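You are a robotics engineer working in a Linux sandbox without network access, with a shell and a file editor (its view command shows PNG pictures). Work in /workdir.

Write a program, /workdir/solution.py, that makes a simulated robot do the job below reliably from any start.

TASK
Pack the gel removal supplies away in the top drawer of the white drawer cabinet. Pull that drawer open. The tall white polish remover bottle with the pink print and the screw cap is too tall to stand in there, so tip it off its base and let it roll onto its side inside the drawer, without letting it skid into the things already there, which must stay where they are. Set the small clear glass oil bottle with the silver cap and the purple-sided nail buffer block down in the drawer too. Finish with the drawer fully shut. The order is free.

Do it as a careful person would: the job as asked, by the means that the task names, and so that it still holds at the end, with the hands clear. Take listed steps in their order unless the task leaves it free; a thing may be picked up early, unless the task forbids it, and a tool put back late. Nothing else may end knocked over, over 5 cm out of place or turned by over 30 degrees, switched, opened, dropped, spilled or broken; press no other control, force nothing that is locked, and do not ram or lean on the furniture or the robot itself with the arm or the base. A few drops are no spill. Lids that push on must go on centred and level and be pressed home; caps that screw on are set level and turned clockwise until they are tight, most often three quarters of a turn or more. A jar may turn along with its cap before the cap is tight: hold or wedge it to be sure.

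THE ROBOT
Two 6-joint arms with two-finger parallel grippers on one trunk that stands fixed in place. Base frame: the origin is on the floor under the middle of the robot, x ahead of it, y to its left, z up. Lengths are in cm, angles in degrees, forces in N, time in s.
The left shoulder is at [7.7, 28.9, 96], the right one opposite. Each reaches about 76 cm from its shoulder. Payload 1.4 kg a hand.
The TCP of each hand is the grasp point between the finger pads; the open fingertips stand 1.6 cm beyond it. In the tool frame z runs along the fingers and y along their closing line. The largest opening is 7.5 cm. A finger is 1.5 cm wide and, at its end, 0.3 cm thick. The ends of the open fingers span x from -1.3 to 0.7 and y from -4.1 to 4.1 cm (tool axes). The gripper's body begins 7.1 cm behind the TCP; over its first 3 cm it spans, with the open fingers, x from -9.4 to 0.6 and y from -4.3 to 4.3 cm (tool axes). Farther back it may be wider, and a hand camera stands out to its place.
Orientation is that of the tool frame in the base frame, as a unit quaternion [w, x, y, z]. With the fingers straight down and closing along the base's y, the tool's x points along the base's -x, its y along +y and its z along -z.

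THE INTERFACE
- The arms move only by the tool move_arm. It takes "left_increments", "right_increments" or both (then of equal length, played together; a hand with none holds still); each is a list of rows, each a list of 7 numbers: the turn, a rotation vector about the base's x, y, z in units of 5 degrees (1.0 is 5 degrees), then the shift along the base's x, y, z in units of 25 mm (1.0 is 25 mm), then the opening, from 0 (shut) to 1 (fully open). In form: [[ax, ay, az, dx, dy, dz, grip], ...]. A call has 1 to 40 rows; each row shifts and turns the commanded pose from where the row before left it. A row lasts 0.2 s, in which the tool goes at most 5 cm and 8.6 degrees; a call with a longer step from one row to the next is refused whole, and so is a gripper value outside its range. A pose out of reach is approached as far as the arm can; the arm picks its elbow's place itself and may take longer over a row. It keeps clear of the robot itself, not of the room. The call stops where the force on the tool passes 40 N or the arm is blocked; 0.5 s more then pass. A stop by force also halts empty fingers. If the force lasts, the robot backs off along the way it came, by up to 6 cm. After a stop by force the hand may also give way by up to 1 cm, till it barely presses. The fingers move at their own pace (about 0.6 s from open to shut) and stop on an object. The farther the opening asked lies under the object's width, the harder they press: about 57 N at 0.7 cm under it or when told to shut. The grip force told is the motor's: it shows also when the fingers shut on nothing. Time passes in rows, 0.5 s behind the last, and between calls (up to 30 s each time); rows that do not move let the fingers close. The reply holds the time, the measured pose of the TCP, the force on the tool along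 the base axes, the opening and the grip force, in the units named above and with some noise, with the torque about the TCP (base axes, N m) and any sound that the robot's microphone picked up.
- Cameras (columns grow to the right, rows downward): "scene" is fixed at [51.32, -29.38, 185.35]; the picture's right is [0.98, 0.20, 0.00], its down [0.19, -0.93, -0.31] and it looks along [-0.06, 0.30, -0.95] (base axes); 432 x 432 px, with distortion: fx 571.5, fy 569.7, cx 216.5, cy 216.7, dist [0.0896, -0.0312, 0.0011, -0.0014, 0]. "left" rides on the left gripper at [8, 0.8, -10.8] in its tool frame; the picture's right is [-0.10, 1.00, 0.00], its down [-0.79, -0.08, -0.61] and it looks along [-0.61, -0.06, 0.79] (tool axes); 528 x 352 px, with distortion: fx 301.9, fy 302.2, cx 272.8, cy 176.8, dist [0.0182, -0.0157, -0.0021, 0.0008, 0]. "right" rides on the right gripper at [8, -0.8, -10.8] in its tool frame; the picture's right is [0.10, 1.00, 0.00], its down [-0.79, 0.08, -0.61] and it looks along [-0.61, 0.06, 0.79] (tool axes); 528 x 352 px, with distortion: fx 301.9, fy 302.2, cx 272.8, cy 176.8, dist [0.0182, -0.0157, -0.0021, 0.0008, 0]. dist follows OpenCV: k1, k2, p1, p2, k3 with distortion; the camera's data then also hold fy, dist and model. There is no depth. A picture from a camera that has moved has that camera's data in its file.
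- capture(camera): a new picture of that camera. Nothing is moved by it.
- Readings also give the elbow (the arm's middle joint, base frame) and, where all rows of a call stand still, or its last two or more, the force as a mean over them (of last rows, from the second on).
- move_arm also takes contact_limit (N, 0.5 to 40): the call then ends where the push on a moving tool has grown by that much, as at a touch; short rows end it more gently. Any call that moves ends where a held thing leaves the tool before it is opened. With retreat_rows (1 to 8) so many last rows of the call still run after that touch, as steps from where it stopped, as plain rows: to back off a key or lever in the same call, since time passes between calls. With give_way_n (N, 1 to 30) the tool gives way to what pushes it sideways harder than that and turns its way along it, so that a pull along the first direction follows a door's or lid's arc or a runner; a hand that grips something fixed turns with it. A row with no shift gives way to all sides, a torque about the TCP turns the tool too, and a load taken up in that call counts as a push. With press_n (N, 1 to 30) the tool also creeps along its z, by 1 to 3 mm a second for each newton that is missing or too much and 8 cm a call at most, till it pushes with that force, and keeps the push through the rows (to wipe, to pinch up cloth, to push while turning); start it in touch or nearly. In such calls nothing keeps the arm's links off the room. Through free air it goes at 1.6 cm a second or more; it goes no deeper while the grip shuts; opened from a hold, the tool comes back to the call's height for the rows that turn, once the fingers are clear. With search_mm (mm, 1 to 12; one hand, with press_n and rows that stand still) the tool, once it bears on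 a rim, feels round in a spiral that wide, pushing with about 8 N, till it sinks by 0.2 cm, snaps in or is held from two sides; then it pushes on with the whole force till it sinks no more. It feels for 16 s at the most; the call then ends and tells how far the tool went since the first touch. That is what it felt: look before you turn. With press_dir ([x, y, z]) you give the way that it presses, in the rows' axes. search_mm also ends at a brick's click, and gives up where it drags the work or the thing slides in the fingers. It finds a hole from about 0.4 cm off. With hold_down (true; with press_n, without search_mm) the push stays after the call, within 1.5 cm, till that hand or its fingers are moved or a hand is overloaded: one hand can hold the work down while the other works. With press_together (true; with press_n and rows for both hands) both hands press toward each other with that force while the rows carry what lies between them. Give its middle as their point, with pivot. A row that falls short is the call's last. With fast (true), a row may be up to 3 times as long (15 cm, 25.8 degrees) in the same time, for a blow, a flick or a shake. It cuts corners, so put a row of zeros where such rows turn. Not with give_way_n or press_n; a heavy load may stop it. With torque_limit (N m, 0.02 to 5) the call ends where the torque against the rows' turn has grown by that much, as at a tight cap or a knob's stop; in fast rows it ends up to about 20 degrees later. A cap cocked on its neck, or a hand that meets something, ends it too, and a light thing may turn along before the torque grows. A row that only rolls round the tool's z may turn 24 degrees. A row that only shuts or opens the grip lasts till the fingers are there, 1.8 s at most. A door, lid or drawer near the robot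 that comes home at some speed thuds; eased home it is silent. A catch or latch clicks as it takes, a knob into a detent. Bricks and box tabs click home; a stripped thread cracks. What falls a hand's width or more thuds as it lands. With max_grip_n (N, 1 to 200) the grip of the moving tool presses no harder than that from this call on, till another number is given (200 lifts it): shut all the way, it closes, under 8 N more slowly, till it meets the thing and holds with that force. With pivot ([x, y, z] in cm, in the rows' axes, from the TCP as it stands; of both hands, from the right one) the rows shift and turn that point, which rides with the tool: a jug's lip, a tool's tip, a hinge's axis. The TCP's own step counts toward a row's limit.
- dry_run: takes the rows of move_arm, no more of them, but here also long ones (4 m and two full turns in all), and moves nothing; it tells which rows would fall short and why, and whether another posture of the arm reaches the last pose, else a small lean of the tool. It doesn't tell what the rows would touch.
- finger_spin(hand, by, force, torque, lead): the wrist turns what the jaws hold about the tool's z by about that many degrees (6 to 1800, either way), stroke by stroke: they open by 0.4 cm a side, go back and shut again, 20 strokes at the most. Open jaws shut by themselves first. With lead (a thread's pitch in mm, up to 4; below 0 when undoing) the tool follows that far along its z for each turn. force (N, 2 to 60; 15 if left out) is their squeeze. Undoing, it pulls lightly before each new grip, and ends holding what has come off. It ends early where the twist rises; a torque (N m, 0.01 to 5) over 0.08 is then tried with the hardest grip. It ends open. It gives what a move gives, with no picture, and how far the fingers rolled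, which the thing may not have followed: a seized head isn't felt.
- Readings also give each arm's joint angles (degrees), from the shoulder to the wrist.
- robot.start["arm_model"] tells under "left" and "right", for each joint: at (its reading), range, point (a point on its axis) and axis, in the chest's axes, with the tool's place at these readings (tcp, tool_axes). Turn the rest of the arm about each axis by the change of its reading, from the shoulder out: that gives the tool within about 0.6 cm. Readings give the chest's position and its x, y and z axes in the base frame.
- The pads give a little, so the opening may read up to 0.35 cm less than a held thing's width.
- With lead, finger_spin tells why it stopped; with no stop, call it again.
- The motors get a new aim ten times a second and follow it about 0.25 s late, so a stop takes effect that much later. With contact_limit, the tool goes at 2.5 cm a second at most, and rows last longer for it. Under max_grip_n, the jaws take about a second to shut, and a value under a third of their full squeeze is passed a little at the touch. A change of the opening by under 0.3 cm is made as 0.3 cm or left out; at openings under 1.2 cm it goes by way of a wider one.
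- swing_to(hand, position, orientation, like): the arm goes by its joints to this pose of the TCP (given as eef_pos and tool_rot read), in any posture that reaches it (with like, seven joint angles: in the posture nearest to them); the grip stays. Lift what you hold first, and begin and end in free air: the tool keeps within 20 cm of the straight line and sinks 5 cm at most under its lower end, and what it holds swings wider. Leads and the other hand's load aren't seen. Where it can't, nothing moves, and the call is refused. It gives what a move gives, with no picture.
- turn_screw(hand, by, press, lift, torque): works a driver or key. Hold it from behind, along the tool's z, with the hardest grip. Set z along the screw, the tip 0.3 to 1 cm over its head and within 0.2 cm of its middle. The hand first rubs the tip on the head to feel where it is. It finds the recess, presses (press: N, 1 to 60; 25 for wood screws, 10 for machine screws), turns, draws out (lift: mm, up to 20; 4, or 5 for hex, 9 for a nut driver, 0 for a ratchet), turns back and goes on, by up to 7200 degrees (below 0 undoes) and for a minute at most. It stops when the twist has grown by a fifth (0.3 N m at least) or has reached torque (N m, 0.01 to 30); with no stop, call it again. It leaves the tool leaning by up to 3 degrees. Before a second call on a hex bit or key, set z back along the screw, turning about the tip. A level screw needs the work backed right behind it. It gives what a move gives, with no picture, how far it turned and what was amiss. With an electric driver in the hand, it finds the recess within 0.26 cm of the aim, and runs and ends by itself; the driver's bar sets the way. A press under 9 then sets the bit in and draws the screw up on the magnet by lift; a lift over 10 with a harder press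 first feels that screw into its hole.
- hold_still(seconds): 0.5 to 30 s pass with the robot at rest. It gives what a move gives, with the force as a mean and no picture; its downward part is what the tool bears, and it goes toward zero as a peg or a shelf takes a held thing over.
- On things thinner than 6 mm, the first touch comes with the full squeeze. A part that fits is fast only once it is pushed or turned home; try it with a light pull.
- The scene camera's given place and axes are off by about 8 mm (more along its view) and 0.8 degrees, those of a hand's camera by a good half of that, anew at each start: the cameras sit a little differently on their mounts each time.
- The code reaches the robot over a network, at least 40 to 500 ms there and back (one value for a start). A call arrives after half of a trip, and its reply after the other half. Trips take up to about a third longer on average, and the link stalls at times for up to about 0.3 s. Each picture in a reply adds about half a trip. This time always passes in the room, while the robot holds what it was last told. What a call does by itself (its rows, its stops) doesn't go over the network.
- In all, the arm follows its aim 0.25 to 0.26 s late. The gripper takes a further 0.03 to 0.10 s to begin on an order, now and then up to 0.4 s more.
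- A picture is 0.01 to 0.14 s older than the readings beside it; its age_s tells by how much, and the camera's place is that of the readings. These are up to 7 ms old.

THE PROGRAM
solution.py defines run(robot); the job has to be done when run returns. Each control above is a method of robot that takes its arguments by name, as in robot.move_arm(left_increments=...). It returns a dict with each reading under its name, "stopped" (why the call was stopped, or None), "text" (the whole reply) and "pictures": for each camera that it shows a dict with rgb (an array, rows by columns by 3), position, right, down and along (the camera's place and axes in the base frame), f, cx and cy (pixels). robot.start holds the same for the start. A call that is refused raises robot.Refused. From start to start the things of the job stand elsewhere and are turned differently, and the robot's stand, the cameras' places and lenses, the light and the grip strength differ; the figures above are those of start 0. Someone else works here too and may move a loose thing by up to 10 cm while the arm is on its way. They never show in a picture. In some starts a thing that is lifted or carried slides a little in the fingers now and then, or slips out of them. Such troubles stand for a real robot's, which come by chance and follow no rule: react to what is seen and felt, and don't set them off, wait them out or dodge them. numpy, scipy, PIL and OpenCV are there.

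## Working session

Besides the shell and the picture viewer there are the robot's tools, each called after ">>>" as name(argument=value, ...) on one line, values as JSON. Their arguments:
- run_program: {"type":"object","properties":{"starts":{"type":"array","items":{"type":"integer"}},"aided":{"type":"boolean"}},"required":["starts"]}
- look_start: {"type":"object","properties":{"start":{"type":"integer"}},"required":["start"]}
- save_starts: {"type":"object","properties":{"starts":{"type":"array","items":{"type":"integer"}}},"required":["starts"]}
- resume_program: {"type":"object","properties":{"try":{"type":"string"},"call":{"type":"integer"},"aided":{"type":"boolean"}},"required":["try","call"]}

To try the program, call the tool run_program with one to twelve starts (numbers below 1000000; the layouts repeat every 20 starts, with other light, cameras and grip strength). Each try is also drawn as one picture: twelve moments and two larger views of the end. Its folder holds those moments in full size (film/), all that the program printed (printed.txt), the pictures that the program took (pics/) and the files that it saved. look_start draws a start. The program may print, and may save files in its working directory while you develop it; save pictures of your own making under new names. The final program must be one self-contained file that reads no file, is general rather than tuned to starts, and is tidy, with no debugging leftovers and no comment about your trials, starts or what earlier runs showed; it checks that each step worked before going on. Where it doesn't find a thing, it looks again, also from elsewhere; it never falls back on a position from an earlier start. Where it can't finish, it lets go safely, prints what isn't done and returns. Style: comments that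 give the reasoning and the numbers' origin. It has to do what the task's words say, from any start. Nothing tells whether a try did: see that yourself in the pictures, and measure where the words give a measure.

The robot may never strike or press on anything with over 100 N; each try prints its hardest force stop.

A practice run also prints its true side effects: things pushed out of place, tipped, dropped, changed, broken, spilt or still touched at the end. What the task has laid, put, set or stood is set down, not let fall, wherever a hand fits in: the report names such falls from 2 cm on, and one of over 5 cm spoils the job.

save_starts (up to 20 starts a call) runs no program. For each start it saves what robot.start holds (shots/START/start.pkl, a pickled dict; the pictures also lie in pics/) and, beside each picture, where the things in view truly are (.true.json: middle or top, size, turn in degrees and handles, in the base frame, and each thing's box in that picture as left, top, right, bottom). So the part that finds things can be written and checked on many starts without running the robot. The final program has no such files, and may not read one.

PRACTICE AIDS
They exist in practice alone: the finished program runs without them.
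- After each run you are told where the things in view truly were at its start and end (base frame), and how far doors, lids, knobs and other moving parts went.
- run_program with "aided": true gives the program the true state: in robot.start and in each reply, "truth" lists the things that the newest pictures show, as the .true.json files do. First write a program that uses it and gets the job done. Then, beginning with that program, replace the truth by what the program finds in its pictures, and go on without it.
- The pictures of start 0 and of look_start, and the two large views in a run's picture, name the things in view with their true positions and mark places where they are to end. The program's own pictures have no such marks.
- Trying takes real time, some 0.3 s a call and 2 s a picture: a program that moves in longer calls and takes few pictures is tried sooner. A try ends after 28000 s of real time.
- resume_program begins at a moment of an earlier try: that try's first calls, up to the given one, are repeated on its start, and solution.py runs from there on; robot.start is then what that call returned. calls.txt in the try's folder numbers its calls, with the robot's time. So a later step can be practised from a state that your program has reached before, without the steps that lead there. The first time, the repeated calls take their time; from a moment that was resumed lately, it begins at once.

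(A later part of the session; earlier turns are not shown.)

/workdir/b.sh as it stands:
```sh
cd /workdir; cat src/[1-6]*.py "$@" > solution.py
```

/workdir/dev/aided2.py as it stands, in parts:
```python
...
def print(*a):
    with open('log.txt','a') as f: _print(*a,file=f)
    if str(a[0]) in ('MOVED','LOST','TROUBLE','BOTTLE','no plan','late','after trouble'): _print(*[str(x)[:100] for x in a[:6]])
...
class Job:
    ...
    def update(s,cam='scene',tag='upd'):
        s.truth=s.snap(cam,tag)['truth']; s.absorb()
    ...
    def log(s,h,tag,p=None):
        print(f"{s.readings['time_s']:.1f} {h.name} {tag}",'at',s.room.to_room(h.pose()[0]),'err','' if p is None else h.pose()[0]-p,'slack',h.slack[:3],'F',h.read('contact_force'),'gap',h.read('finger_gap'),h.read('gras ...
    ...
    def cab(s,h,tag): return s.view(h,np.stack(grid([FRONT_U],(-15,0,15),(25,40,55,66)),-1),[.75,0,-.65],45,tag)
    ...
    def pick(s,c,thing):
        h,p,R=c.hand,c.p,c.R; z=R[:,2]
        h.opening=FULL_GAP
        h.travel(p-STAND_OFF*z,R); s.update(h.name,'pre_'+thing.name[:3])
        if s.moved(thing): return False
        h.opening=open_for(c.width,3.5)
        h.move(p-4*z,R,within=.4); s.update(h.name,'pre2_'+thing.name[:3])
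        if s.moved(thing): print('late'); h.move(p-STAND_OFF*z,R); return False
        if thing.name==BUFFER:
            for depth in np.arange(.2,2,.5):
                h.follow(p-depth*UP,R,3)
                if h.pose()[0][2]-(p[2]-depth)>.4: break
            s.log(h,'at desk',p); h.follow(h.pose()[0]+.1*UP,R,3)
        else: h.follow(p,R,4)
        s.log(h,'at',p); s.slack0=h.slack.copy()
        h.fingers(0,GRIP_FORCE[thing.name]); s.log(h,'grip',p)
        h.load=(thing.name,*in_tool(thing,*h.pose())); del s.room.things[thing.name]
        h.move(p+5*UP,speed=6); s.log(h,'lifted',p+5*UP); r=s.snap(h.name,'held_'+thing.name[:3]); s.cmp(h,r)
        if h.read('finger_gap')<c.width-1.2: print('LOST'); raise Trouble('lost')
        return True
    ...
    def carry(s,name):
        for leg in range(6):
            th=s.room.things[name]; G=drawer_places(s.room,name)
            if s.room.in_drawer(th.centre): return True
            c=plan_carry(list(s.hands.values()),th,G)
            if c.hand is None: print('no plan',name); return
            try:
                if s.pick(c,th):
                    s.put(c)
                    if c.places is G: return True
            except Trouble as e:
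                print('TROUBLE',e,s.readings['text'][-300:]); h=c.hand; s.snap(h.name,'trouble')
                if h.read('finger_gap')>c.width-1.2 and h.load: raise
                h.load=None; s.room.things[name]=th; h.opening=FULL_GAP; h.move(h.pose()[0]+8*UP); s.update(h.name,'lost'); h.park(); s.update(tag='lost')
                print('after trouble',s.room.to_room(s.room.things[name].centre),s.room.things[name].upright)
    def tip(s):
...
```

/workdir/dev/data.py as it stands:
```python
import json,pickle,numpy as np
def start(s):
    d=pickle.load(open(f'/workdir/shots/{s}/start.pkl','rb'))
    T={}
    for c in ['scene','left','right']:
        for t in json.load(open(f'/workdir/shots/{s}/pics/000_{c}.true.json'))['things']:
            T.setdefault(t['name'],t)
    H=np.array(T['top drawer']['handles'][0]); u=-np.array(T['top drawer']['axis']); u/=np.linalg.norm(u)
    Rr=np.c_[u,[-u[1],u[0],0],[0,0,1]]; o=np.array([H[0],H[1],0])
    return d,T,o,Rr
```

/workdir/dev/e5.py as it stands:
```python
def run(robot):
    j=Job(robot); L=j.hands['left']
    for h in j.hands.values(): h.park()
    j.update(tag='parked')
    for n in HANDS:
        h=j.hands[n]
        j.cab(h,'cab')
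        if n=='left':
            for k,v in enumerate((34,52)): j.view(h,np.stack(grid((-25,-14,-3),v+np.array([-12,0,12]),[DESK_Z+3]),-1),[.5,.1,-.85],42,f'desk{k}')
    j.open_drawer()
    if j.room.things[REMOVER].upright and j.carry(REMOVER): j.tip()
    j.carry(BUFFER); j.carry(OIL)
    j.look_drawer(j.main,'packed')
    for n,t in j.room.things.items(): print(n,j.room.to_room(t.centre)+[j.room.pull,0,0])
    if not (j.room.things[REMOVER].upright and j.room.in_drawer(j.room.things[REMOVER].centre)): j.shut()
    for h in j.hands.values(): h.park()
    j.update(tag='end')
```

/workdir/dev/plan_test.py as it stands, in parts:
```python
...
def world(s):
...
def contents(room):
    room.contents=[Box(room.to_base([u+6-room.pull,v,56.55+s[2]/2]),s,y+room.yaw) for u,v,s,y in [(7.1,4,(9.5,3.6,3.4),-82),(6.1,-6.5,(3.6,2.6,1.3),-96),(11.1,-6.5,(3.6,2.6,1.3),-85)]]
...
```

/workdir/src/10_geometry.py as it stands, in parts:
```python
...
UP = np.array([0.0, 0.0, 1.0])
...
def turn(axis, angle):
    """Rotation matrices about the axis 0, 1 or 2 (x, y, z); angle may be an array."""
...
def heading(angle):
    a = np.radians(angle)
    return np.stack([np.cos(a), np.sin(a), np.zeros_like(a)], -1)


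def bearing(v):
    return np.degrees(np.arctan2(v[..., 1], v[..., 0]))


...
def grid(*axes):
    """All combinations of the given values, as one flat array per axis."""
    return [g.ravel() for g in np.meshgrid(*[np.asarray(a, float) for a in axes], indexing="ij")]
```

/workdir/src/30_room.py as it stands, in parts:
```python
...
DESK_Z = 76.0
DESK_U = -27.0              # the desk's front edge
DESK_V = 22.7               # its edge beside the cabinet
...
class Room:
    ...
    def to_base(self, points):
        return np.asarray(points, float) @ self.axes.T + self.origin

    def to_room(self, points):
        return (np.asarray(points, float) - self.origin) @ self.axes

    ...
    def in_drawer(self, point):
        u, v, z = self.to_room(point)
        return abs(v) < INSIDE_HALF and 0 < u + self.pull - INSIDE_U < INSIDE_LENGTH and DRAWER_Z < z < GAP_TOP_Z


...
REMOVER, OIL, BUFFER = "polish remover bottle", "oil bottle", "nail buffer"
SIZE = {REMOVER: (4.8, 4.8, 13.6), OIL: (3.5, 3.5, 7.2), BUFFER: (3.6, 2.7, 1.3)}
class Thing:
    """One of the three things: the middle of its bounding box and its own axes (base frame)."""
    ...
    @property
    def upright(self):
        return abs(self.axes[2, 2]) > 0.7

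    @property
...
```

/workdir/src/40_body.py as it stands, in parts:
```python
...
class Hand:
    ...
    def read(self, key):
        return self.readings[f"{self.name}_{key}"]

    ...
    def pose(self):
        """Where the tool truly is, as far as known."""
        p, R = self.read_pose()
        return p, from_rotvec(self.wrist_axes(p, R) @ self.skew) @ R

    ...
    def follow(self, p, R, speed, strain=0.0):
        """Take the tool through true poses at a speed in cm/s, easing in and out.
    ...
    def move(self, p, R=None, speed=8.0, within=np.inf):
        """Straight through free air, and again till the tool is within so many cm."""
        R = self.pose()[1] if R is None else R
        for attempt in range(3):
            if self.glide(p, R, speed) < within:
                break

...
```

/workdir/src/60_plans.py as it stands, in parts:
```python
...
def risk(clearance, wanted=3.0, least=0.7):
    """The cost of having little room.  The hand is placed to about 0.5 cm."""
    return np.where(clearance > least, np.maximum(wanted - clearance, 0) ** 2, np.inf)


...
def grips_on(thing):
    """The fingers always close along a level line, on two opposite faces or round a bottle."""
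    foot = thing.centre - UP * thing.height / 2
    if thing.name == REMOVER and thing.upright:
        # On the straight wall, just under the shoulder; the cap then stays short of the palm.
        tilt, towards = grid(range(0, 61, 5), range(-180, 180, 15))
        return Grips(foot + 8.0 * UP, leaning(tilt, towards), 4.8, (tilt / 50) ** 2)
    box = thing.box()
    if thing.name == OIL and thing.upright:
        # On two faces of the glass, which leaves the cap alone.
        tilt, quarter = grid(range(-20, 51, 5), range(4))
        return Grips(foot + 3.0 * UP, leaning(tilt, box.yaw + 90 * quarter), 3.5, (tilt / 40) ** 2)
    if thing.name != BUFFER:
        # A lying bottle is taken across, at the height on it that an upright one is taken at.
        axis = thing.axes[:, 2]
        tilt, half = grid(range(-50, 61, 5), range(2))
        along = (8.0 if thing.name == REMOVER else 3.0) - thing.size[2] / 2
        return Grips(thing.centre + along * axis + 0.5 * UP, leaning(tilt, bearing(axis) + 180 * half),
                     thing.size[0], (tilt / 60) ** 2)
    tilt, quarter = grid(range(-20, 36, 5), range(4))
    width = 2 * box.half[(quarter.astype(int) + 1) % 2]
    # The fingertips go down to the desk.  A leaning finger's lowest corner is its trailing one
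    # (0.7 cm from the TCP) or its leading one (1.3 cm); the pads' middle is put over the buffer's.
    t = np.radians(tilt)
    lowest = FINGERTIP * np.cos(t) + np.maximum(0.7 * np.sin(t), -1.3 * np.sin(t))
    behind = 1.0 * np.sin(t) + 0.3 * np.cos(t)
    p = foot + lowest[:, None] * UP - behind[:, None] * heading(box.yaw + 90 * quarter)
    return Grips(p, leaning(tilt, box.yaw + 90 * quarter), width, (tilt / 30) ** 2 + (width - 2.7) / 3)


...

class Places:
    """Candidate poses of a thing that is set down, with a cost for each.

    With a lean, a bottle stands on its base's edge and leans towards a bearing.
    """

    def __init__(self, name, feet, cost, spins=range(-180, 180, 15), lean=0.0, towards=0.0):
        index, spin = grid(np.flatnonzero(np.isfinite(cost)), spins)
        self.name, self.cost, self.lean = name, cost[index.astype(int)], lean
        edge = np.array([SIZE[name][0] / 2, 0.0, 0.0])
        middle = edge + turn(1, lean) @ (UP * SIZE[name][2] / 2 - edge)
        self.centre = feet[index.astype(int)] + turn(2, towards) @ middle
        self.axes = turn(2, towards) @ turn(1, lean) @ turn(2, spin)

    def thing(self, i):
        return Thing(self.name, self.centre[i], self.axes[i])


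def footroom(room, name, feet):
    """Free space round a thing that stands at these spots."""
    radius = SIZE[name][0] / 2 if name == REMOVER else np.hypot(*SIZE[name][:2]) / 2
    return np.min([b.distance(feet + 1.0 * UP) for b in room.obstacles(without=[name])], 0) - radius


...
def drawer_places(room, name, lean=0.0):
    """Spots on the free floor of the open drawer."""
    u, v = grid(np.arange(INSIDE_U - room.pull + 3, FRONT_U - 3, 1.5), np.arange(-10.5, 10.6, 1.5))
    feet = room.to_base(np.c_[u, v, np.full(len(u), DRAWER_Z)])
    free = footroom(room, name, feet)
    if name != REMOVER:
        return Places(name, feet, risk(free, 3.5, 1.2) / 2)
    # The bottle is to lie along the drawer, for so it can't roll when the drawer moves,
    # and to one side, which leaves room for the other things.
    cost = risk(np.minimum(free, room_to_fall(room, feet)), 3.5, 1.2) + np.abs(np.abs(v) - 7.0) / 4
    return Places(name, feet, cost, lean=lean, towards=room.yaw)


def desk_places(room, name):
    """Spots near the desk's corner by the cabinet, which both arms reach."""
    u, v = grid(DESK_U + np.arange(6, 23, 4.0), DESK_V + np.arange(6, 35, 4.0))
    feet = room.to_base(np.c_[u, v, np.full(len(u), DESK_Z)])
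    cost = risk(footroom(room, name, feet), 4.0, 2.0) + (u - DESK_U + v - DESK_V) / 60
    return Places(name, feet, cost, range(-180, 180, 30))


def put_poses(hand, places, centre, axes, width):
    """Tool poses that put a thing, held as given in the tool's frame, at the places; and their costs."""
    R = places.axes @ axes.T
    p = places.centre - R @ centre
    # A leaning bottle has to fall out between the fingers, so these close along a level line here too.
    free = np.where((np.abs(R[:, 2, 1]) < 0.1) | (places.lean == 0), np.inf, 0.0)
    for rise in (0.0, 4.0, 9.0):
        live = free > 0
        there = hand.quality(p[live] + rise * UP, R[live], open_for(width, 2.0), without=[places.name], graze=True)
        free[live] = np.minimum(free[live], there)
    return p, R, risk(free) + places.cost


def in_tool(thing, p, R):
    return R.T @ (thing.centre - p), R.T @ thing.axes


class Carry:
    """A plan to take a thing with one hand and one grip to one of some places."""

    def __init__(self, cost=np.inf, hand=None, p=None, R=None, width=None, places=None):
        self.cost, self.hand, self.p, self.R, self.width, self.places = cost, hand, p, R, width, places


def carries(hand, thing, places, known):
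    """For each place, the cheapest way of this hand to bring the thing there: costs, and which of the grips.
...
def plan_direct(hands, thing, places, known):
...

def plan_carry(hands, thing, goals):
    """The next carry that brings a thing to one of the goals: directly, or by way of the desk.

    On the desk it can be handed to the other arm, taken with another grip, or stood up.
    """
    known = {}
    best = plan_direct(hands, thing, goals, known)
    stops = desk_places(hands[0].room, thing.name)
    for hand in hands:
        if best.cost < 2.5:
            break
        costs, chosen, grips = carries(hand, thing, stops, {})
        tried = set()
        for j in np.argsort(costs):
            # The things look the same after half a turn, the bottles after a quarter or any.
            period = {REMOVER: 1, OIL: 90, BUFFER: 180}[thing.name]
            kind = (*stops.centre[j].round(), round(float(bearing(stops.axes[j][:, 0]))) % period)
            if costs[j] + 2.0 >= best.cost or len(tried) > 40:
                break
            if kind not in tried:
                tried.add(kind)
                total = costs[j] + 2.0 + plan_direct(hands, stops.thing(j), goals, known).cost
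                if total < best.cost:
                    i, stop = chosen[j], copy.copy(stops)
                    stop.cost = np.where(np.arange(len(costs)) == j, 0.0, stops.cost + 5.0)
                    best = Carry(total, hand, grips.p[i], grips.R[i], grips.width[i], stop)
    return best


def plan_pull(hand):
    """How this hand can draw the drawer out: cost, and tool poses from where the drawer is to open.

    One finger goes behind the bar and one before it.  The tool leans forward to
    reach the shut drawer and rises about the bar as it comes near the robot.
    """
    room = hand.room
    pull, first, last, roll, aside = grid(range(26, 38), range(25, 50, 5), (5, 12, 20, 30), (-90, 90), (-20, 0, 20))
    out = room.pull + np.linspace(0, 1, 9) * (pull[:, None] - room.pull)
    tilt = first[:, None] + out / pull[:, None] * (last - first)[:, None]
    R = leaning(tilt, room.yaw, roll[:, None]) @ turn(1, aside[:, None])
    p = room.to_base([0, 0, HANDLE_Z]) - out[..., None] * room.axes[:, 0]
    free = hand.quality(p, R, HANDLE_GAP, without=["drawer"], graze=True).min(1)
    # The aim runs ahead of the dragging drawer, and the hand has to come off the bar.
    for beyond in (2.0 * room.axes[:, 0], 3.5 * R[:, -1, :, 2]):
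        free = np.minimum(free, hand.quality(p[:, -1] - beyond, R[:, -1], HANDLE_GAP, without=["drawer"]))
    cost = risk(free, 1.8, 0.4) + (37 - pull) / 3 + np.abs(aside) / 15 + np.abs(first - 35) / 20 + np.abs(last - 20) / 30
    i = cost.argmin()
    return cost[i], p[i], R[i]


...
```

```bash
cd /workdir && cat > dev/p15.py <<'EOF'
from plan_test import *
room,H=world(15); hs=list(H.values()); L=H['left']
m,p,R=plan_pull(L); room.pull=-room.to_room(p[-1])[0]; contents(room); print(m,room.pull)
th=room.things[REMOVER]; G=drawer_places(room,REMOVER); known={}
u, v = grid(DESK_U + np.arange(6, 23, 4.0), DESK_V + np.arange(6, 35, 4.0))
feet = room.to_base(np.c_[u, v, np.full(len(u), DESK_Z)])
res=[]
for tw in range(-180,180,30):
    f=feet-9.2*heading(tw)
    P=Places(REMOVER,f,risk(footroom(room,REMOVER,feet)-3,4,2),range(-180,180,15),90.,tw)
    costs,ch,g=carries(L,th,P,{})
    for j in np.argsort(costs)[:6]:
        if np.isfinite(costs[j]):
            c=plan_direct([L],P.thing(j),G,known); d=plan_direct([L],P.thing(j),desk_places(room,REMOVER),{})
            print(tw,room.to_room(P.centre[j]),round(costs[j],1),round(c.cost,1),c.hand and c.R[:,2],round(d.cost,1))
EOF
python3 dev/p15.py
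```

```text
0.4677923297477515 37.0
-180 [-5.  56.7 78.4] 1.8 6.9 [ 0.6  0.  -0.8] 1.4
-180 [-5.  52.7 78.4] 4.6 6.5 [ 0.6  0.  -0.8] 1.1
-180 [-5.  40.7 78.4] 4.7 1.6 [ 0.3  0.  -0.9] 0.5
-90 [-13.   28.7  78.4] 1.8 1.6 [-0.   0.6 -0.8] 1.1
-90 [-9.  28.7 78.4] 2.4 0.9 [ 0.   0.8 -0.6] 0.5
-90 [-5.  28.7 78.4] 3.7 0.8 [ 0.   0.8 -0.6] 0.5
-60 [-9.  32.7 78.4] 1.5 1.1 [-0.2  0.4 -0.9] 0.5
-60 [-9.  28.7 78.4] 1.5 1.1 [-0.2  0.4 -0.9] 0.5
-60 [-5.  28.7 78.4] 1.5 1.1 [-0.2  0.4 -0.9] 0.5
-60 [-5.  32.7 78.4] 1.5 1.1 [-0.2  0.4 -0.9] 0.5
-60 [-5.  36.7 78.4] 1.5 1.1 [-0.2  0.4 -0.9] 0.5
-60 [-9.  36.7 78.4] 1.6 1.3 [-0.2  0.4 -0.9] 0.8
-30 [-9.  32.7 78.4] 1.5 1.1 [-0.4  0.2 -0.9] 0.5
-30 [-9.  28.7 78.4] 1.5 1.1 [-0.4  0.2 -0.9] 0.5
-30 [-9.  36.7 78.4] 1.5 1.2 [-0.4  0.2 -0.9] 0.5
-30 [-5.  28.7 78.4] 1.6 4.2 [-0.3  0.2 -0.9] 2.7
-30 [-5.  36.7 78.4] 1.6 5.8 [-0.3  0.2 -0.9] 3.6
-30 [-5.  32.7 78.4] 1.6 5.8 [-0.3  0.2 -0.9] 3.6
0 [-9.  32.7 78.4] 1.5 2.3 [-0.3  0.  -0.9] 0.7
0 [-9.  36.7 78.4] 1.5 2.3 [-0.3  0.  -0.9] 0.7
0 [-5.  28.7 78.4] 1.6 6.1 [-0.3  0.  -0.9] 3.8
0 [-5.  36.7 78.4] 1.6 6.1 [-0.3  0.  -0.9] 3.8
0 [-5.  32.7 78.4] 1.6 6.1 [-0.3  0.  -0.9] 3.8
0 [-5.  56.7 78.4] 1.7 6.1 [-0.3  0.  -0.9] 1.8
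30 [-5.  28.7 78.4] 1.6 6.1 [-0.3 -0.2 -0.9] 3.8
30 [-5.  36.7 78.4] 1.6 6.1 [-0.3 -0.2 -0.9] 3.8
30 [-5.  56.7 78.4] 1.6 6.1 [-0.3 -0.2 -0.9] 3.8
30 [-5.  32.7 78.4] 1.7 6.1 [-0.3 -0.2 -0.9] 3.8
30 [-5.  40.7 78.4] 1.7 6.1 [-0.3 -0.2 -0.9] 3.8
30 [-9.  36.7 78.4] 2.3 2.3 [-0.3 -0.2 -0.9] 0.7
60 [-9.  28.7 78.4] 1.5 2.3 [-0.2 -0.3 -0.9] 0.7
60 [-5.  28.7 78.4] 1.6 6.1 [-0.2 -0.3 -0.9] 3.8
60 [-5.  32.7 78.4] 1.6 6.1 [-0.2 -0.3 -0.9] 3.8
60 [-5.  56.7 78.4] 1.6 inf None 3.8
60 [-5.  40.7 78.4] 1.7 6.1 [-0.2 -0.3 -0.9] 3.8
60 [-5.  36.7 78.4] 1.7 6.1 [-0.2 -0.3 -0.9] 3.8
90 [-9.  32.7 78.4] 1.5 2.3 [-0.  -0.3 -0.9] 0.7
90 [-9.  28.7 78.4] 1.5 2.3 [-0.  -0.3 -0.9] 0.7
90 [-9.  36.7 78.4] 1.5 2.3 [-0.  -0.3 -0.9] 0.7
90 [-5.  28.7 78.4] 1.6 6.1 [-0.  -0.3 -0.9] 3.8
90 [-5.  36.7 78.4] 1.6 6.1 [-0.  -0.3 -0.9] 3.8
90 [-5.  32.7 78.4] 1.6 6.1 [-0.  -0.3 -0.9] 3.8
120 [-9.  32.7 78.4] 1.5 1.2 [ 0.2 -0.4 -0.9] 0.5
120 [-9.  28.7 78.4] 1.5 1.2 [ 0.2 -0.4 -0.9] 0.5
120 [-9.  36.7 78.4] 1.5 1.5 [ 0.2 -0.3 -0.9] 0.6
120 [-5.  32.7 78.4] 1.6 5.8 [ 0.2 -0.3 -0.9] 3.6
120 [-5.  28.7 78.4] 1.6 5.8 [ 0.2 -0.3 -0.9] 1.4
120 [-5.  36.7 78.4] 1.6 5.8 [ 0.2 -0.3 -0.9] 3.6
150 [-5.  36.7 78.4] 1.5 1.3 [ 0.4 -0.2 -0.9] 0.5
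150 [-5.  32.7 78.4] 1.5 1.1 [ 0.4 -0.2 -0.9] 0.5
150 [-9.  36.7 78.4] 1.5 1.2 [ 0.4 -0.2 -0.9] 0.5
150 [-5.  56.7 78.4] 1.5 1.3 [ 0.4 -0.2 -0.9] 0.5
150 [-5.  28.7 78.4] 1.6 1.1 [ 0.4 -0.2 -0.9] 0.5
150 [-5.  40.7 78.4] 1.6 2.1 [ 0.3 -0.2 -0.9] 0.7
```

```bash
cd /workdir && python3 - <<'EOF'
s=open('src/60_plans.py').read()
a=s.index('class Places:'); b=s.index('def footroom')
s=s[:a]+'''class Places:
    """Candidate poses of a thing that is set down with its middle over some spots, and a cost for each.

    A bottle may lean towards some bearings: on its base's edge, or at 90 degrees on its side.
    """

    def __init__(self, name, spots, cost, lean=0.0, towards=range(-180, 180, 15)):
        index, way, spin = grid(np.flatnonzero(np.isfinite(cost)), towards, range(0, 360, 90) if lean else [0])
        self.name, self.cost, self.lean = name, cost[index.astype(int)], lean
        self.centre = spots[index.astype(int)] + UP * (np.abs(turn(1, lean)[2]) @ SIZE[name]) / 2
        self.axes = turn(2, way) @ turn(1, lean) @ turn(2, spin)

    def thing(self, i):
        return Thing(self.name, self.centre[i], self.axes[i])


'''+s[b:]
s=s.replace('''    return Places(name, feet, cost, lean=lean, towards=room.yaw)
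''','''    if lean:
        return Places(name, feet + np.sin(np.radians(lean)) * SIZE[name][2] / 2 * room.axes[:, 0], cost, lean, [room.yaw])
    return Places(name, feet, cost)
''')
a=s.index('def desk_places'); b=s.index('def put_poses')
s=s[:a]+'''def desk_places(room, name, lean=0.0):
    """Spots on the bare part of the desk, best near its corner by the cabinet, which both arms reach."""
    u, v = grid(np.arange(6, 23, 4.0), np.arange(6, 35, 4.0))
    feet = room.to_base(np.c_[DESK_U + u, DESK_V + v, np.full(len(u), DESK_Z)])
    free = footroom(room, name, feet)
    if lean:
        free = np.minimum(free, np.minimum(u, v) - 2.0) - (SIZE[name][2] - SIZE[name][0]) / 2
    return Places(name, feet, risk(free, 4.0, 2.0) + (u + v) / 60, lean, range(-180, 180, 30))


'''+s[b:]
a=s.index('def in_tool'); b=s.index('class Carry')
s=s[:a]+'''def in_tool(thing, p, R):
    """A thing's middle and axes in the tool's frame.  The round remover's y is taken along the closing line."""
    axes = R.T @ thing.axes
    if thing.name == REMOVER:
        axes = axes @ turn(2, bearing(axes[1]) - 90)
    return R.T @ (thing.centre - p), axes


'''+s[b:]
s=s.replace("# A leaning bottle has to fall out between the fingers, so these close along a level line here too.","# A bottle that leans or lies is let go between fingers that stand to its left and right.")
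s=s.replace("(np.abs(R[:, 2, 1]) < 0.1)","(np.abs(R[:, 2, 1]) < 0.3)")
a=s.index('def plan_carry'); b=s.index('def plan_pull')
s=s[:a]+'''def plan_carry(hands, thing, goals):
    """The next carry that brings a thing to one of the goals: directly, or by way of the desk.

    On the desk it can be handed to the other arm, taken with another grip, turned round or stood up.
    """
    known = {}
    best = plan_direct(hands, thing, goals, known)
    for hand, lean in itertools.product(hands, (0, 90) if thing.lying else (0,)):
        if best.cost < 2.5:
            break
        stops = desk_places(hand.room, thing.name, lean)
        costs, chosen, grips = carries(hand, thing, stops, {})
        tried = set()
        for j in np.argsort(costs):
            if costs[j] + 2.0 >= best.cost or len(tried) > 40:
                break
            # Standing, the buffer looks the same after half a turn, the bottles after a quarter or any.
            period = 360 if lean else {REMOVER: 1, OIL: 90, BUFFER: 180}[thing.name]
            kind = (*stops.centre[j].round(), round(float(bearing(stops.axes[j][:, 2 if lean else 0]))) % period)
            if kind not in tried:
                tried.add(kind)
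                total = costs[j] + 2.0 + plan_direct(hands, stops.thing(j), goals, known).cost
                if total < best.cost:
                    i, stop = chosen[j], copy.copy(stops)
                    stop.cost = np.where(np.arange(len(costs)) == j, 0.0, stops.cost + 5.0)
                    best = Carry(total, hand, grips.p[i], grips.R[i], grips.width[i], stop)
    return best


'''+s[b:]
s=s.replace('''    if thing.name == REMOVER and thing.upright:''','''    if thing.name == REMOVER and not thing.lying:''').replace("if thing.name == OIL and thing.upright:","if thing.name == OIL and not thing.lying:").replace("    if thing.name != BUFFER:\n        # A lying","    if thing.lying:\n        # A lying")
open('src/60_plans.py','w').write(s)
s=open('src/30_room.py').read()
s=s.replace('''    def upright(self):
        return abs(self.axes[2, 2]) > 0.7
''','''    def lying(self):
        return self.name != BUFFER and self.axes[2, 2] < 0.7
''')
open('src/30_room.py','w').write(s)
s=open('dev/aided2.py').read()
s=s.replace("s.room.things[name].upright","s.room.things[name].lying")
s=s.replace("s.log(h,'at desk',p); h.follow(h.pose()[0]+.1*UP,R,3)","s.log(h,'at desk',p); h.follow(h.pose()[0]-.25*UP,R,3)")
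s=s.replace("h.move(h.pose()[0]+8*UP); s.update(h.name,'lost')","h.follow(h.pose()[0]-8*h.pose()[1][:,2],h.pose()[1],8); s.update(h.name,'lost')")
open('dev/aided2.py','w').write(s)
s=open('dev/e5.py').read()
s=s.replace("if j.room.things[REMOVER].upright and j.carry(REMOVER)","if j.carry(REMOVER)").replace("if not (j.room.things[REMOVER].upright and j.room.in_drawer(j.room.things[REMOVER].centre))","if j.room.things[REMOVER].lying or not j.room.in_drawer(j.room.things[REMOVER].centre)")
s=s.replace("        j.cab(h,'cab')","        if n=='left' or np.isfinite(plan_pull(h)[0]): j.cab(h,'cab')")
open('dev/e5.py','w').write(s)
EOF
python3 dev/plan_test.py 15 0; sh b.sh dev/aided2.py dev/e5.py
```

```text
== 15 pull left 0.5 36.3 push 0.1
    polish | left 5.6 tilt 5/5 -> [-5.  36.7] | left 1.4 tilt 35/55 -> [-12.3   7.5] 
    nail b | left 0.3 tilt 0/0 -> [-10.8  -4.5] 
    oil bo | left 0.2 tilt 15/15 -> [-3.3 -1.5] 
    t 8.3
== 0 pull right 1.0 36.3 push 0.1
    polish | left 0.5 tilt 30/30 -> [-13.8   7.5] 
    nail b | right 1.5 tilt 35/35 -> [-10.8  -4.5] 
    oil bo | left 3.1 tilt 0/0 -> [-21.   28.7] | right 0.9 tilt 35/35 -> [-3.3 -3. ] 
    t 5.4
```

>>> run_program(starts=[15,10,12,13,14,16], aided=true)

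```text
start 15: the program ran to its end; ended at 401 s after 213 calls; force stops 0; side effects: none; picture: runs/018_start15/film.png
truly, at the start (base frame, cm): top drawer middle [68.2, 42.8, 58.9], slid to 0.0 (shut 0.0, open 41.5); polish remover bottle middle [37.5, 64.0, 78.4], turned -92.0 degrees; cuticle oil bottle middle [4.1, 56.7, 78.6], turned -45.0 degrees; nail buffer middle [11.7, 53.1, 76.6], turned 94.0 degrees; desk towel middle [36.3, 55.5, 76.3], its own corners [[28.6, 56.3, 76.1], [28.8, 55.7, 76.3], [29.0, 55.9, 76.5], [29.0, 56.6, 76.6]], 27% lying open; lint-free wipe middle [25.3, 62.2, 76.1], its own corners [[20.8, 63.0, 76.1], [24.5, 58.3, 76.2], [29.7, 61.4, 76.1], [26.0, 66.1, 76.2]], 100% lying open; lid middle [43.6, 63.8, 78.4], turned -92.0 degrees; oil brush cap middle [4.1, 56.7, 80.2], turned -45.0 degrees; lint-free wipe middle [20.3, 69.5, 76.1], its own corners [[15.8, 68.7, 76.1], [20.9, 65.5, 76.1], [24.8, 70.2, 76.1], [19.6, 73.4, 76.1]], 100% lying open; handpiece rest middle [39.9, 71.9, 76.9], turned -49.0 degrees; nail drill handpiece middle [39.8, 71.9, 77.6], turned -51.0 degrees
truly, at the end (base frame, cm): top drawer middle [68.2, 42.8, 58.9], slid to 0.0 (shut 0.0, open 41.5); nail buffer middle [13.4, 48.9, 76.6], turned 91.0 degrees; desk towel middle [36.1, 54.6, 76.3], its own corners [[28.5, 55.2, 76.1], [28.6, 54.6, 76.3], [28.9, 54.8, 76.5], [28.8, 55.5, 76.6]], 27% lying open; lint-free wipe middle [25.3, 62.2, 76.1], its own corners [[20.8, 63.0, 76.1], [24.5, 58.3, 76.2], [29.7, 61.4, 76.1], [26.0, 66.1, 76.2]], 100% lying open; nail drill handpiece middle [39.8, 71.9, 77.6], turned -51.0 degrees; handpiece rest middle [39.9, 71.9, 76.9], turned -49.0 degrees; lint-free wipe middle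 [20.3, 69.5, 76.1], its own corners [[15.8, 68.7, 76.1], [20.9, 65.5, 76.1], [24.8, 70.2, 76.1], [19.6, 73.4, 76.1]], 100% lying open
truly, parts that move: top drawer slides from 0 (shut) to 415 (open) mm: 0 at the start, 0 to 349.2 on the way, 0 at the end; second drawer slides from 0 (shut) to 415 (open) mm: 0 at the start, 0 to 0 on the way, 0 at the end; third drawer slides from 0 (shut) to 415 (open) mm: 0 at the start, 0 to 0 on the way, 0 at the end; fourth drawer slides from 0 (shut) to 415 (open) mm: 0 at the start, 0 to 0 on the way, 0 at the end; sanding bit turns from 0 (shut) to 360 (open) degrees: -23.6 at the start, -61.5 to -23.6 on the way, -61.5 at the end
BOTTLE [-12.37   7.57  63.3 ] -> [-3.96  6.65 58.9 ] axis [1.   0.04 0.  ]
LOST
TROUBLE lost inger_gap: 7.5
right_grasp_force: 0.1
right_joint angles: [-25.1, -5.7, 0.0, 110.7, 49.6, 89.7, -0.2
after trouble [-15.77  43.63  76.65] False
TROUBLE the left arm was stopped: out of reach _finger_gap: 7.5
right_grasp_force: 0.0
right_joint angles: [-25.1, -5.7, 0.0, 110.7, 49.6, 89.7, -0
after trouble [-15.77  43.63  76.65] False
LOST
TROUBLE lost _finger_gap: 7.5
right_grasp_force: 0.1
right_joint angles: [-25.1, -5.7, 0.0, 110.7, 49.6, 89.7, -0
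after trouble [-15.77  43.63  76.65] False
LOST
TROUBLE lost _finger_gap: 7.5
right_grasp_force: 0.1
right_joint angles: [-25.1, -5.7, 0.0, 110.7, 49.5, 89.7, -0
after trouble [-15.77  43.63  76.65] False
LOST
TROUBLE lost _finger_gap: 7.5
right_grasp_force: 0.1
right_joint angles: [-25.1, -5.7, 0.0, 110.7, 49.5, 89.7, -0
after trouble [-15.77  43.63  76.65] False
LOST
TROUBLE lost _finger_gap: 7.5
right_grasp_force: 0.1
right_joint angles: [-25.1, -5.7, 0.0, 110.7, 49.5, 89.7, -0
after trouble [-15.77  43.63  76.65] False
MOVED oil bottle [ 4.2 -3.4 -1.9] 192.26477372789225
late
TROUBLE the left arm was stopped: stopped in row 6 (left hand): the held thing left the tool; the commanded  
right_elbow: [5.39, -29.7, 122.3]
left joints allow a turn about the tool's z of: [170.0, -70.0]
ch
after trouble [-15.06  49.85  77.7 ] True

start 10: the program ran to its end; ended at 222 s after 103 calls; force stops 0; side effects: none; picture: runs/018_start10/film.png
truly, at the start (base frame, cm): top drawer middle [83.5, -18.0, 58.9], slid to 0.0 (shut 0.0, open 41.5); polish remover bottle middle [47.0, 9.9, 82.6], turned -20.0 degrees; cuticle oil bottle middle [48.0, 36.0, 78.6], turned -90.0 degrees; nail buffer middle [42.3, 18.7, 76.6], turned -162.0 degrees; lid middle [47.0, 9.9, 88.7], turned -20.0 degrees; oil brush cap middle [48.0, 36.0, 80.2], turned -90.0 degrees
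truly, at the end (base frame, cm): top drawer middle [83.5, -18.0, 58.9], slid to -0.0 (shut 0.0, open 41.5); polish remover bottle middle [95.8, -14.0, 58.9], turned -101.0 degrees; cuticle oil bottle middle [84.3, -10.5, 59.1], turned -134.0 degrees; nail buffer middle [92.6, -25.0, 57.2], turned 119.0 degrees; lint-free wipe middle [68.5, 34.8, 76.1], its own corners [[64.7, 37.4, 76.1], [66.2, 31.5, 76.1], [72.2, 32.1, 76.1], [70.8, 38.0, 76.1]], 100% lying open; lint-free wipe middle [66.9, 26.1, 76.1], its own corners [[64.2, 29.9, 76.1], [63.6, 23.9, 76.2], [69.5, 22.4, 76.1], [70.1, 28.4, 76.2]], 100% lying open; swatch stick middle [70.5, 50.3, 76.5], turned 86.0 degrees
truly, parts that move: top drawer slides from 0 (shut) to 415 (open) mm: 0 at the start, 0 to 360.7 on the way, -0 at the end; second drawer slides from 0 (shut) to 415 (open) mm: 0 at the start, 0 to 0 on the way, 0 at the end; third drawer slides from 0 (shut) to 415 (open) mm: 0 at the start, 0 to 0 on the way, 0 at the end; sanding bit turns from 0 (shut) to 360 (open) degrees: 0 at the start, 0 to 0 on the way, 0 at the end; fourth drawer slides from 0 (shut) to 415 (open) mm: 0 at the start, 0 to 0 on the way, 0 at the end
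BOTTLE [-12.6   7.1  63.3] -> [-5.1  3.8 58.9] axis [ 0.98 -0.18  0.  ]

start 12: the program ran to its end; ended at 297 s after 139 calls; force stops 0; side effects: none; picture: runs/018_start12/film.png
truly, at the start (base frame, cm): top drawer middle [83.5, -18.0, 58.9], slid to 0.0 (shut 0.0, open 41.5); polish remover bottle middle [45.4, 22.2, 82.6], turned -27.0 degrees; cuticle oil bottle middle [53.0, 23.0, 78.6], turned -90.0 degrees; nail buffer middle [50.1, 13.1, 76.6], turned -107.0 degrees; lid middle [45.4, 22.2, 88.7], turned -27.0 degrees; oil brush cap middle [53.0, 23.0, 80.2], turned -90.0 degrees
truly, at the end (base frame, cm): top drawer middle [83.5, -18.0, 58.9], slid to 0.01 (shut 0.0, open 41.5); polish remover bottle middle [94.0, -11.8, 58.9], turned -85.0 degrees; cuticle oil bottle middle [97.4, -20.8, 59.1], turned -1.0 degrees; lint-free wipe middle [68.5, 34.8, 76.1], its own corners [[64.7, 37.4, 76.1], [66.2, 31.5, 76.1], [72.2, 32.1, 76.1], [70.8, 38.0, 76.1]], 100% lying open; lint-free wipe middle [66.9, 26.1, 76.1], its own corners [[64.2, 29.9, 76.1], [63.6, 23.9, 76.2], [69.5, 22.4, 76.1], [70.1, 28.4, 76.2]], 100% lying open
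truly, parts that move: top drawer slides from 0 (shut) to 415 (open) mm: 0 at the start, 0 to 361.8 on the way, 0.1 at the end; second drawer slides from 0 (shut) to 415 (open) mm: 0 at the start, 0 to 0 on the way, 0 at the end; third drawer slides from 0 (shut) to 415 (open) mm: 0 at the start, 0 to 0 on the way, 0 at the end; fourth drawer slides from 0 (shut) to 415 (open) mm: 0 at the start, 0 to 0 on the way, 0 at the end; sanding bit turns from 0 (shut) to 360 (open) degrees: 0 at the start, 0 to 0 on the way, 0 at the end
BOTTLE [-15.2   7.   63.3] -> [-7.4  6.2 58.9] axis [1.  0.1 0. ]

start 13: the program ran to its end; ended at 263 s after 119 calls; force stops 0; side effects: none; picture: runs/018_start13/film.png
truly, at the start (base frame, cm): top drawer middle [83.5, -8.0, 58.9], slid to 0.0 (shut 0.0, open 41.5); polish remover bottle middle [51.1, 23.0, 82.6], turned 132.0 degrees; cuticle oil bottle middle [51.1, 33.0, 78.6], turned -90.0 degrees; nail buffer middle [38.7, 27.4, 76.6], turned -63.0 degrees; lid middle [51.1, 23.0, 88.7], turned 132.0 degrees; oil brush cap middle [51.1, 33.0, 80.2], turned -90.0 degrees
truly, at the end (base frame, cm): top drawer middle [83.5, -8.0, 58.9], slid to -0.0 (shut 0.0, open 41.5); polish remover bottle middle [92.7, 2.3, 58.9], turned -82.0 degrees; cuticle oil bottle middle [94.9, -12.2, 59.1], turned 0.0 degrees; lint-free wipe middle [68.5, 44.8, 76.1], its own corners [[64.7, 47.4, 76.1], [66.2, 41.5, 76.1], [72.2, 42.1, 76.1], [70.8, 48.0, 76.1]], 100% lying open
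truly, parts that move: top drawer slides from 0 (shut) to 415 (open) mm: 0 at the start, 0 to 354.7 on the way, -0 at the end; second drawer slides from 0 (shut) to 415 (open) mm: 0 at the start, 0 to 0 on the way, 0 at the end; third drawer slides from 0 (shut) to 415 (open) mm: 0 at the start, 0 to 0 on the way, 0 at the end; fourth drawer slides from 0 (shut) to 415 (open) mm: 0 at the start, 0 to 0 on the way, 0 at the end; sanding bit turns from 0 (shut) to 360 (open) degrees: 0 at the start, 0 to 0 on the way, 0 at the end
BOTTLE [-14.7   8.5  63.3] -> [-7.4 10.5 58.9] axis [0.99 0.14 0.  ]

start 14: the program ran to its end; ended at 287 s after 137 calls; force stops 0; side effects: none; picture: runs/018_start14/film.png
truly, at the start (base frame, cm): top drawer middle [83.5, -8.0, 58.9], slid to 0.0 (shut 0.0, open 41.5); polish remover bottle middle [56.4, 31.3, 82.6], turned 12.0 degrees; cuticle oil bottle middle [48.0, 45.8, 78.6], turned -90.0 degrees; nail buffer middle [40.7, 32.2, 76.6], turned 155.0 degrees; lid middle [56.4, 31.3, 88.7], turned 12.0 degrees; oil brush cap middle [48.0, 45.8, 80.2], turned -90.0 degrees
truly, at the end (base frame, cm): top drawer middle [83.5, -8.0, 58.9], slid to -0.0 (shut 0.0, open 41.5); polish remover bottle middle [95.0, -2.2, 58.9], turned 89.0 degrees; cuticle oil bottle middle [83.8, 0.4, 59.1], turned 31.0 degrees; nail buffer middle [91.3, -13.7, 57.2], turned 118.0 degrees; lint-free wipe middle [66.9, 36.1, 76.1], its own corners [[64.3, 39.9, 76.1], [63.6, 33.9, 76.2], [69.5, 32.4, 76.1], [70.1, 38.4, 76.2]], 100% lying open; lint-free wipe middle [68.5, 44.8, 76.1], its own corners [[64.7, 47.4, 76.1], [66.2, 41.5, 76.1], [72.2, 42.1, 76.1], [70.8, 48.0, 76.1]], 100% lying open
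truly, parts that move: top drawer slides from 0 (shut) to 415 (open) mm: 0 at the start, 0 to 361.1 on the way, -0 at the end; second drawer slides from 0 (shut) to 415 (open) mm: 0 at the start, 0 to 0 on the way, 0 at the end; third drawer slides from 0 (shut) to 415 (open) mm: 0 at the start, 0 to 0 on the way, 0 at the end; fourth drawer slides from 0 (shut) to 415 (open) mm: 0 at the start, 0 to 0 on the way, 0 at the end; sanding bit turns from 0 (shut) to 360 (open) degrees: 0 at the start, 0 to 0 on the way, 0 at the end
BOTTLE [-13.2   8.   63.3] -> [-5.5  5.8 58.9] axis [-1.    0.02  0.  ]
TROUBLE the left arm was stopped: stopped in row 12 (left hand): the held thing left the tool; the commanded ght_elbow: [5.6, -29.82, 122.32]
left joints allow a turn about the tool's z of: [70.0, -170.0]
ches
after trouble [-9.1 44.9 79.6] False

start 16: the program ran to its end; ended at 250 s after 120 calls; force stops 0; side effects: none; picture: runs/018_start16/film.png
truly, at the start (base frame, cm): top drawer middle [83.5, -8.0, 58.9], slid to 0.0 (shut 0.0, open 41.5); polish remover bottle middle [52.9, 22.1, 82.6], turned -143.0 degrees; cuticle oil bottle middle [48.0, 35.6, 78.6], turned -90.0 degrees; nail buffer middle [44.4, 27.8, 76.6], turned 87.0 degrees; lid middle [52.9, 22.1, 88.7], turned -143.0 degrees; oil brush cap middle [48.0, 35.6, 80.2], turned -90.0 degrees
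truly, at the end (base frame, cm): top drawer middle [83.5, -8.0, 58.9], slid to 0.01 (shut 0.0, open 41.5); polish remover bottle middle [95.0, 2.3, 58.9], turned -80.0 degrees; cuticle oil bottle middle [96.5, -14.5, 59.1], turned -42.0 degrees; lint-free wipe middle [66.9, 36.1, 76.1], its own corners [[64.3, 39.9, 76.1], [63.6, 33.9, 76.2], [69.5, 32.4, 76.1], [70.1, 38.4, 76.2]], 100% lying open; lint-free wipe middle [68.5, 44.8, 76.1], its own corners [[64.7, 47.4, 76.1], [66.2, 41.5, 76.1], [72.2, 42.1, 76.1], [70.8, 48.0, 76.1]], 100% lying open
truly, parts that move: top drawer slides from 0 (shut) to 415 (open) mm: 0 at the start, 0 to 360.2 on the way, 0.1 at the end; second drawer slides from 0 (shut) to 415 (open) mm: 0 at the start, 0 to 0 on the way, 0 at the end; third drawer slides from 0 (shut) to 415 (open) mm: 0 at the start, 0 to 0 on the way, 0 at the end; fourth drawer slides from 0 (shut) to 415 (open) mm: 0 at the start, 0 to 0 on the way, 0 at the end; sanding bit turns from 0 (shut) to 360 (open) degrees: 0 at the start, 0 to 0 on the way, 0 at the end
BOTTLE [-13.1   7.7  63.3] -> [-6.  10.3 58.9] axis [0.98 0.17 0.  ]
```

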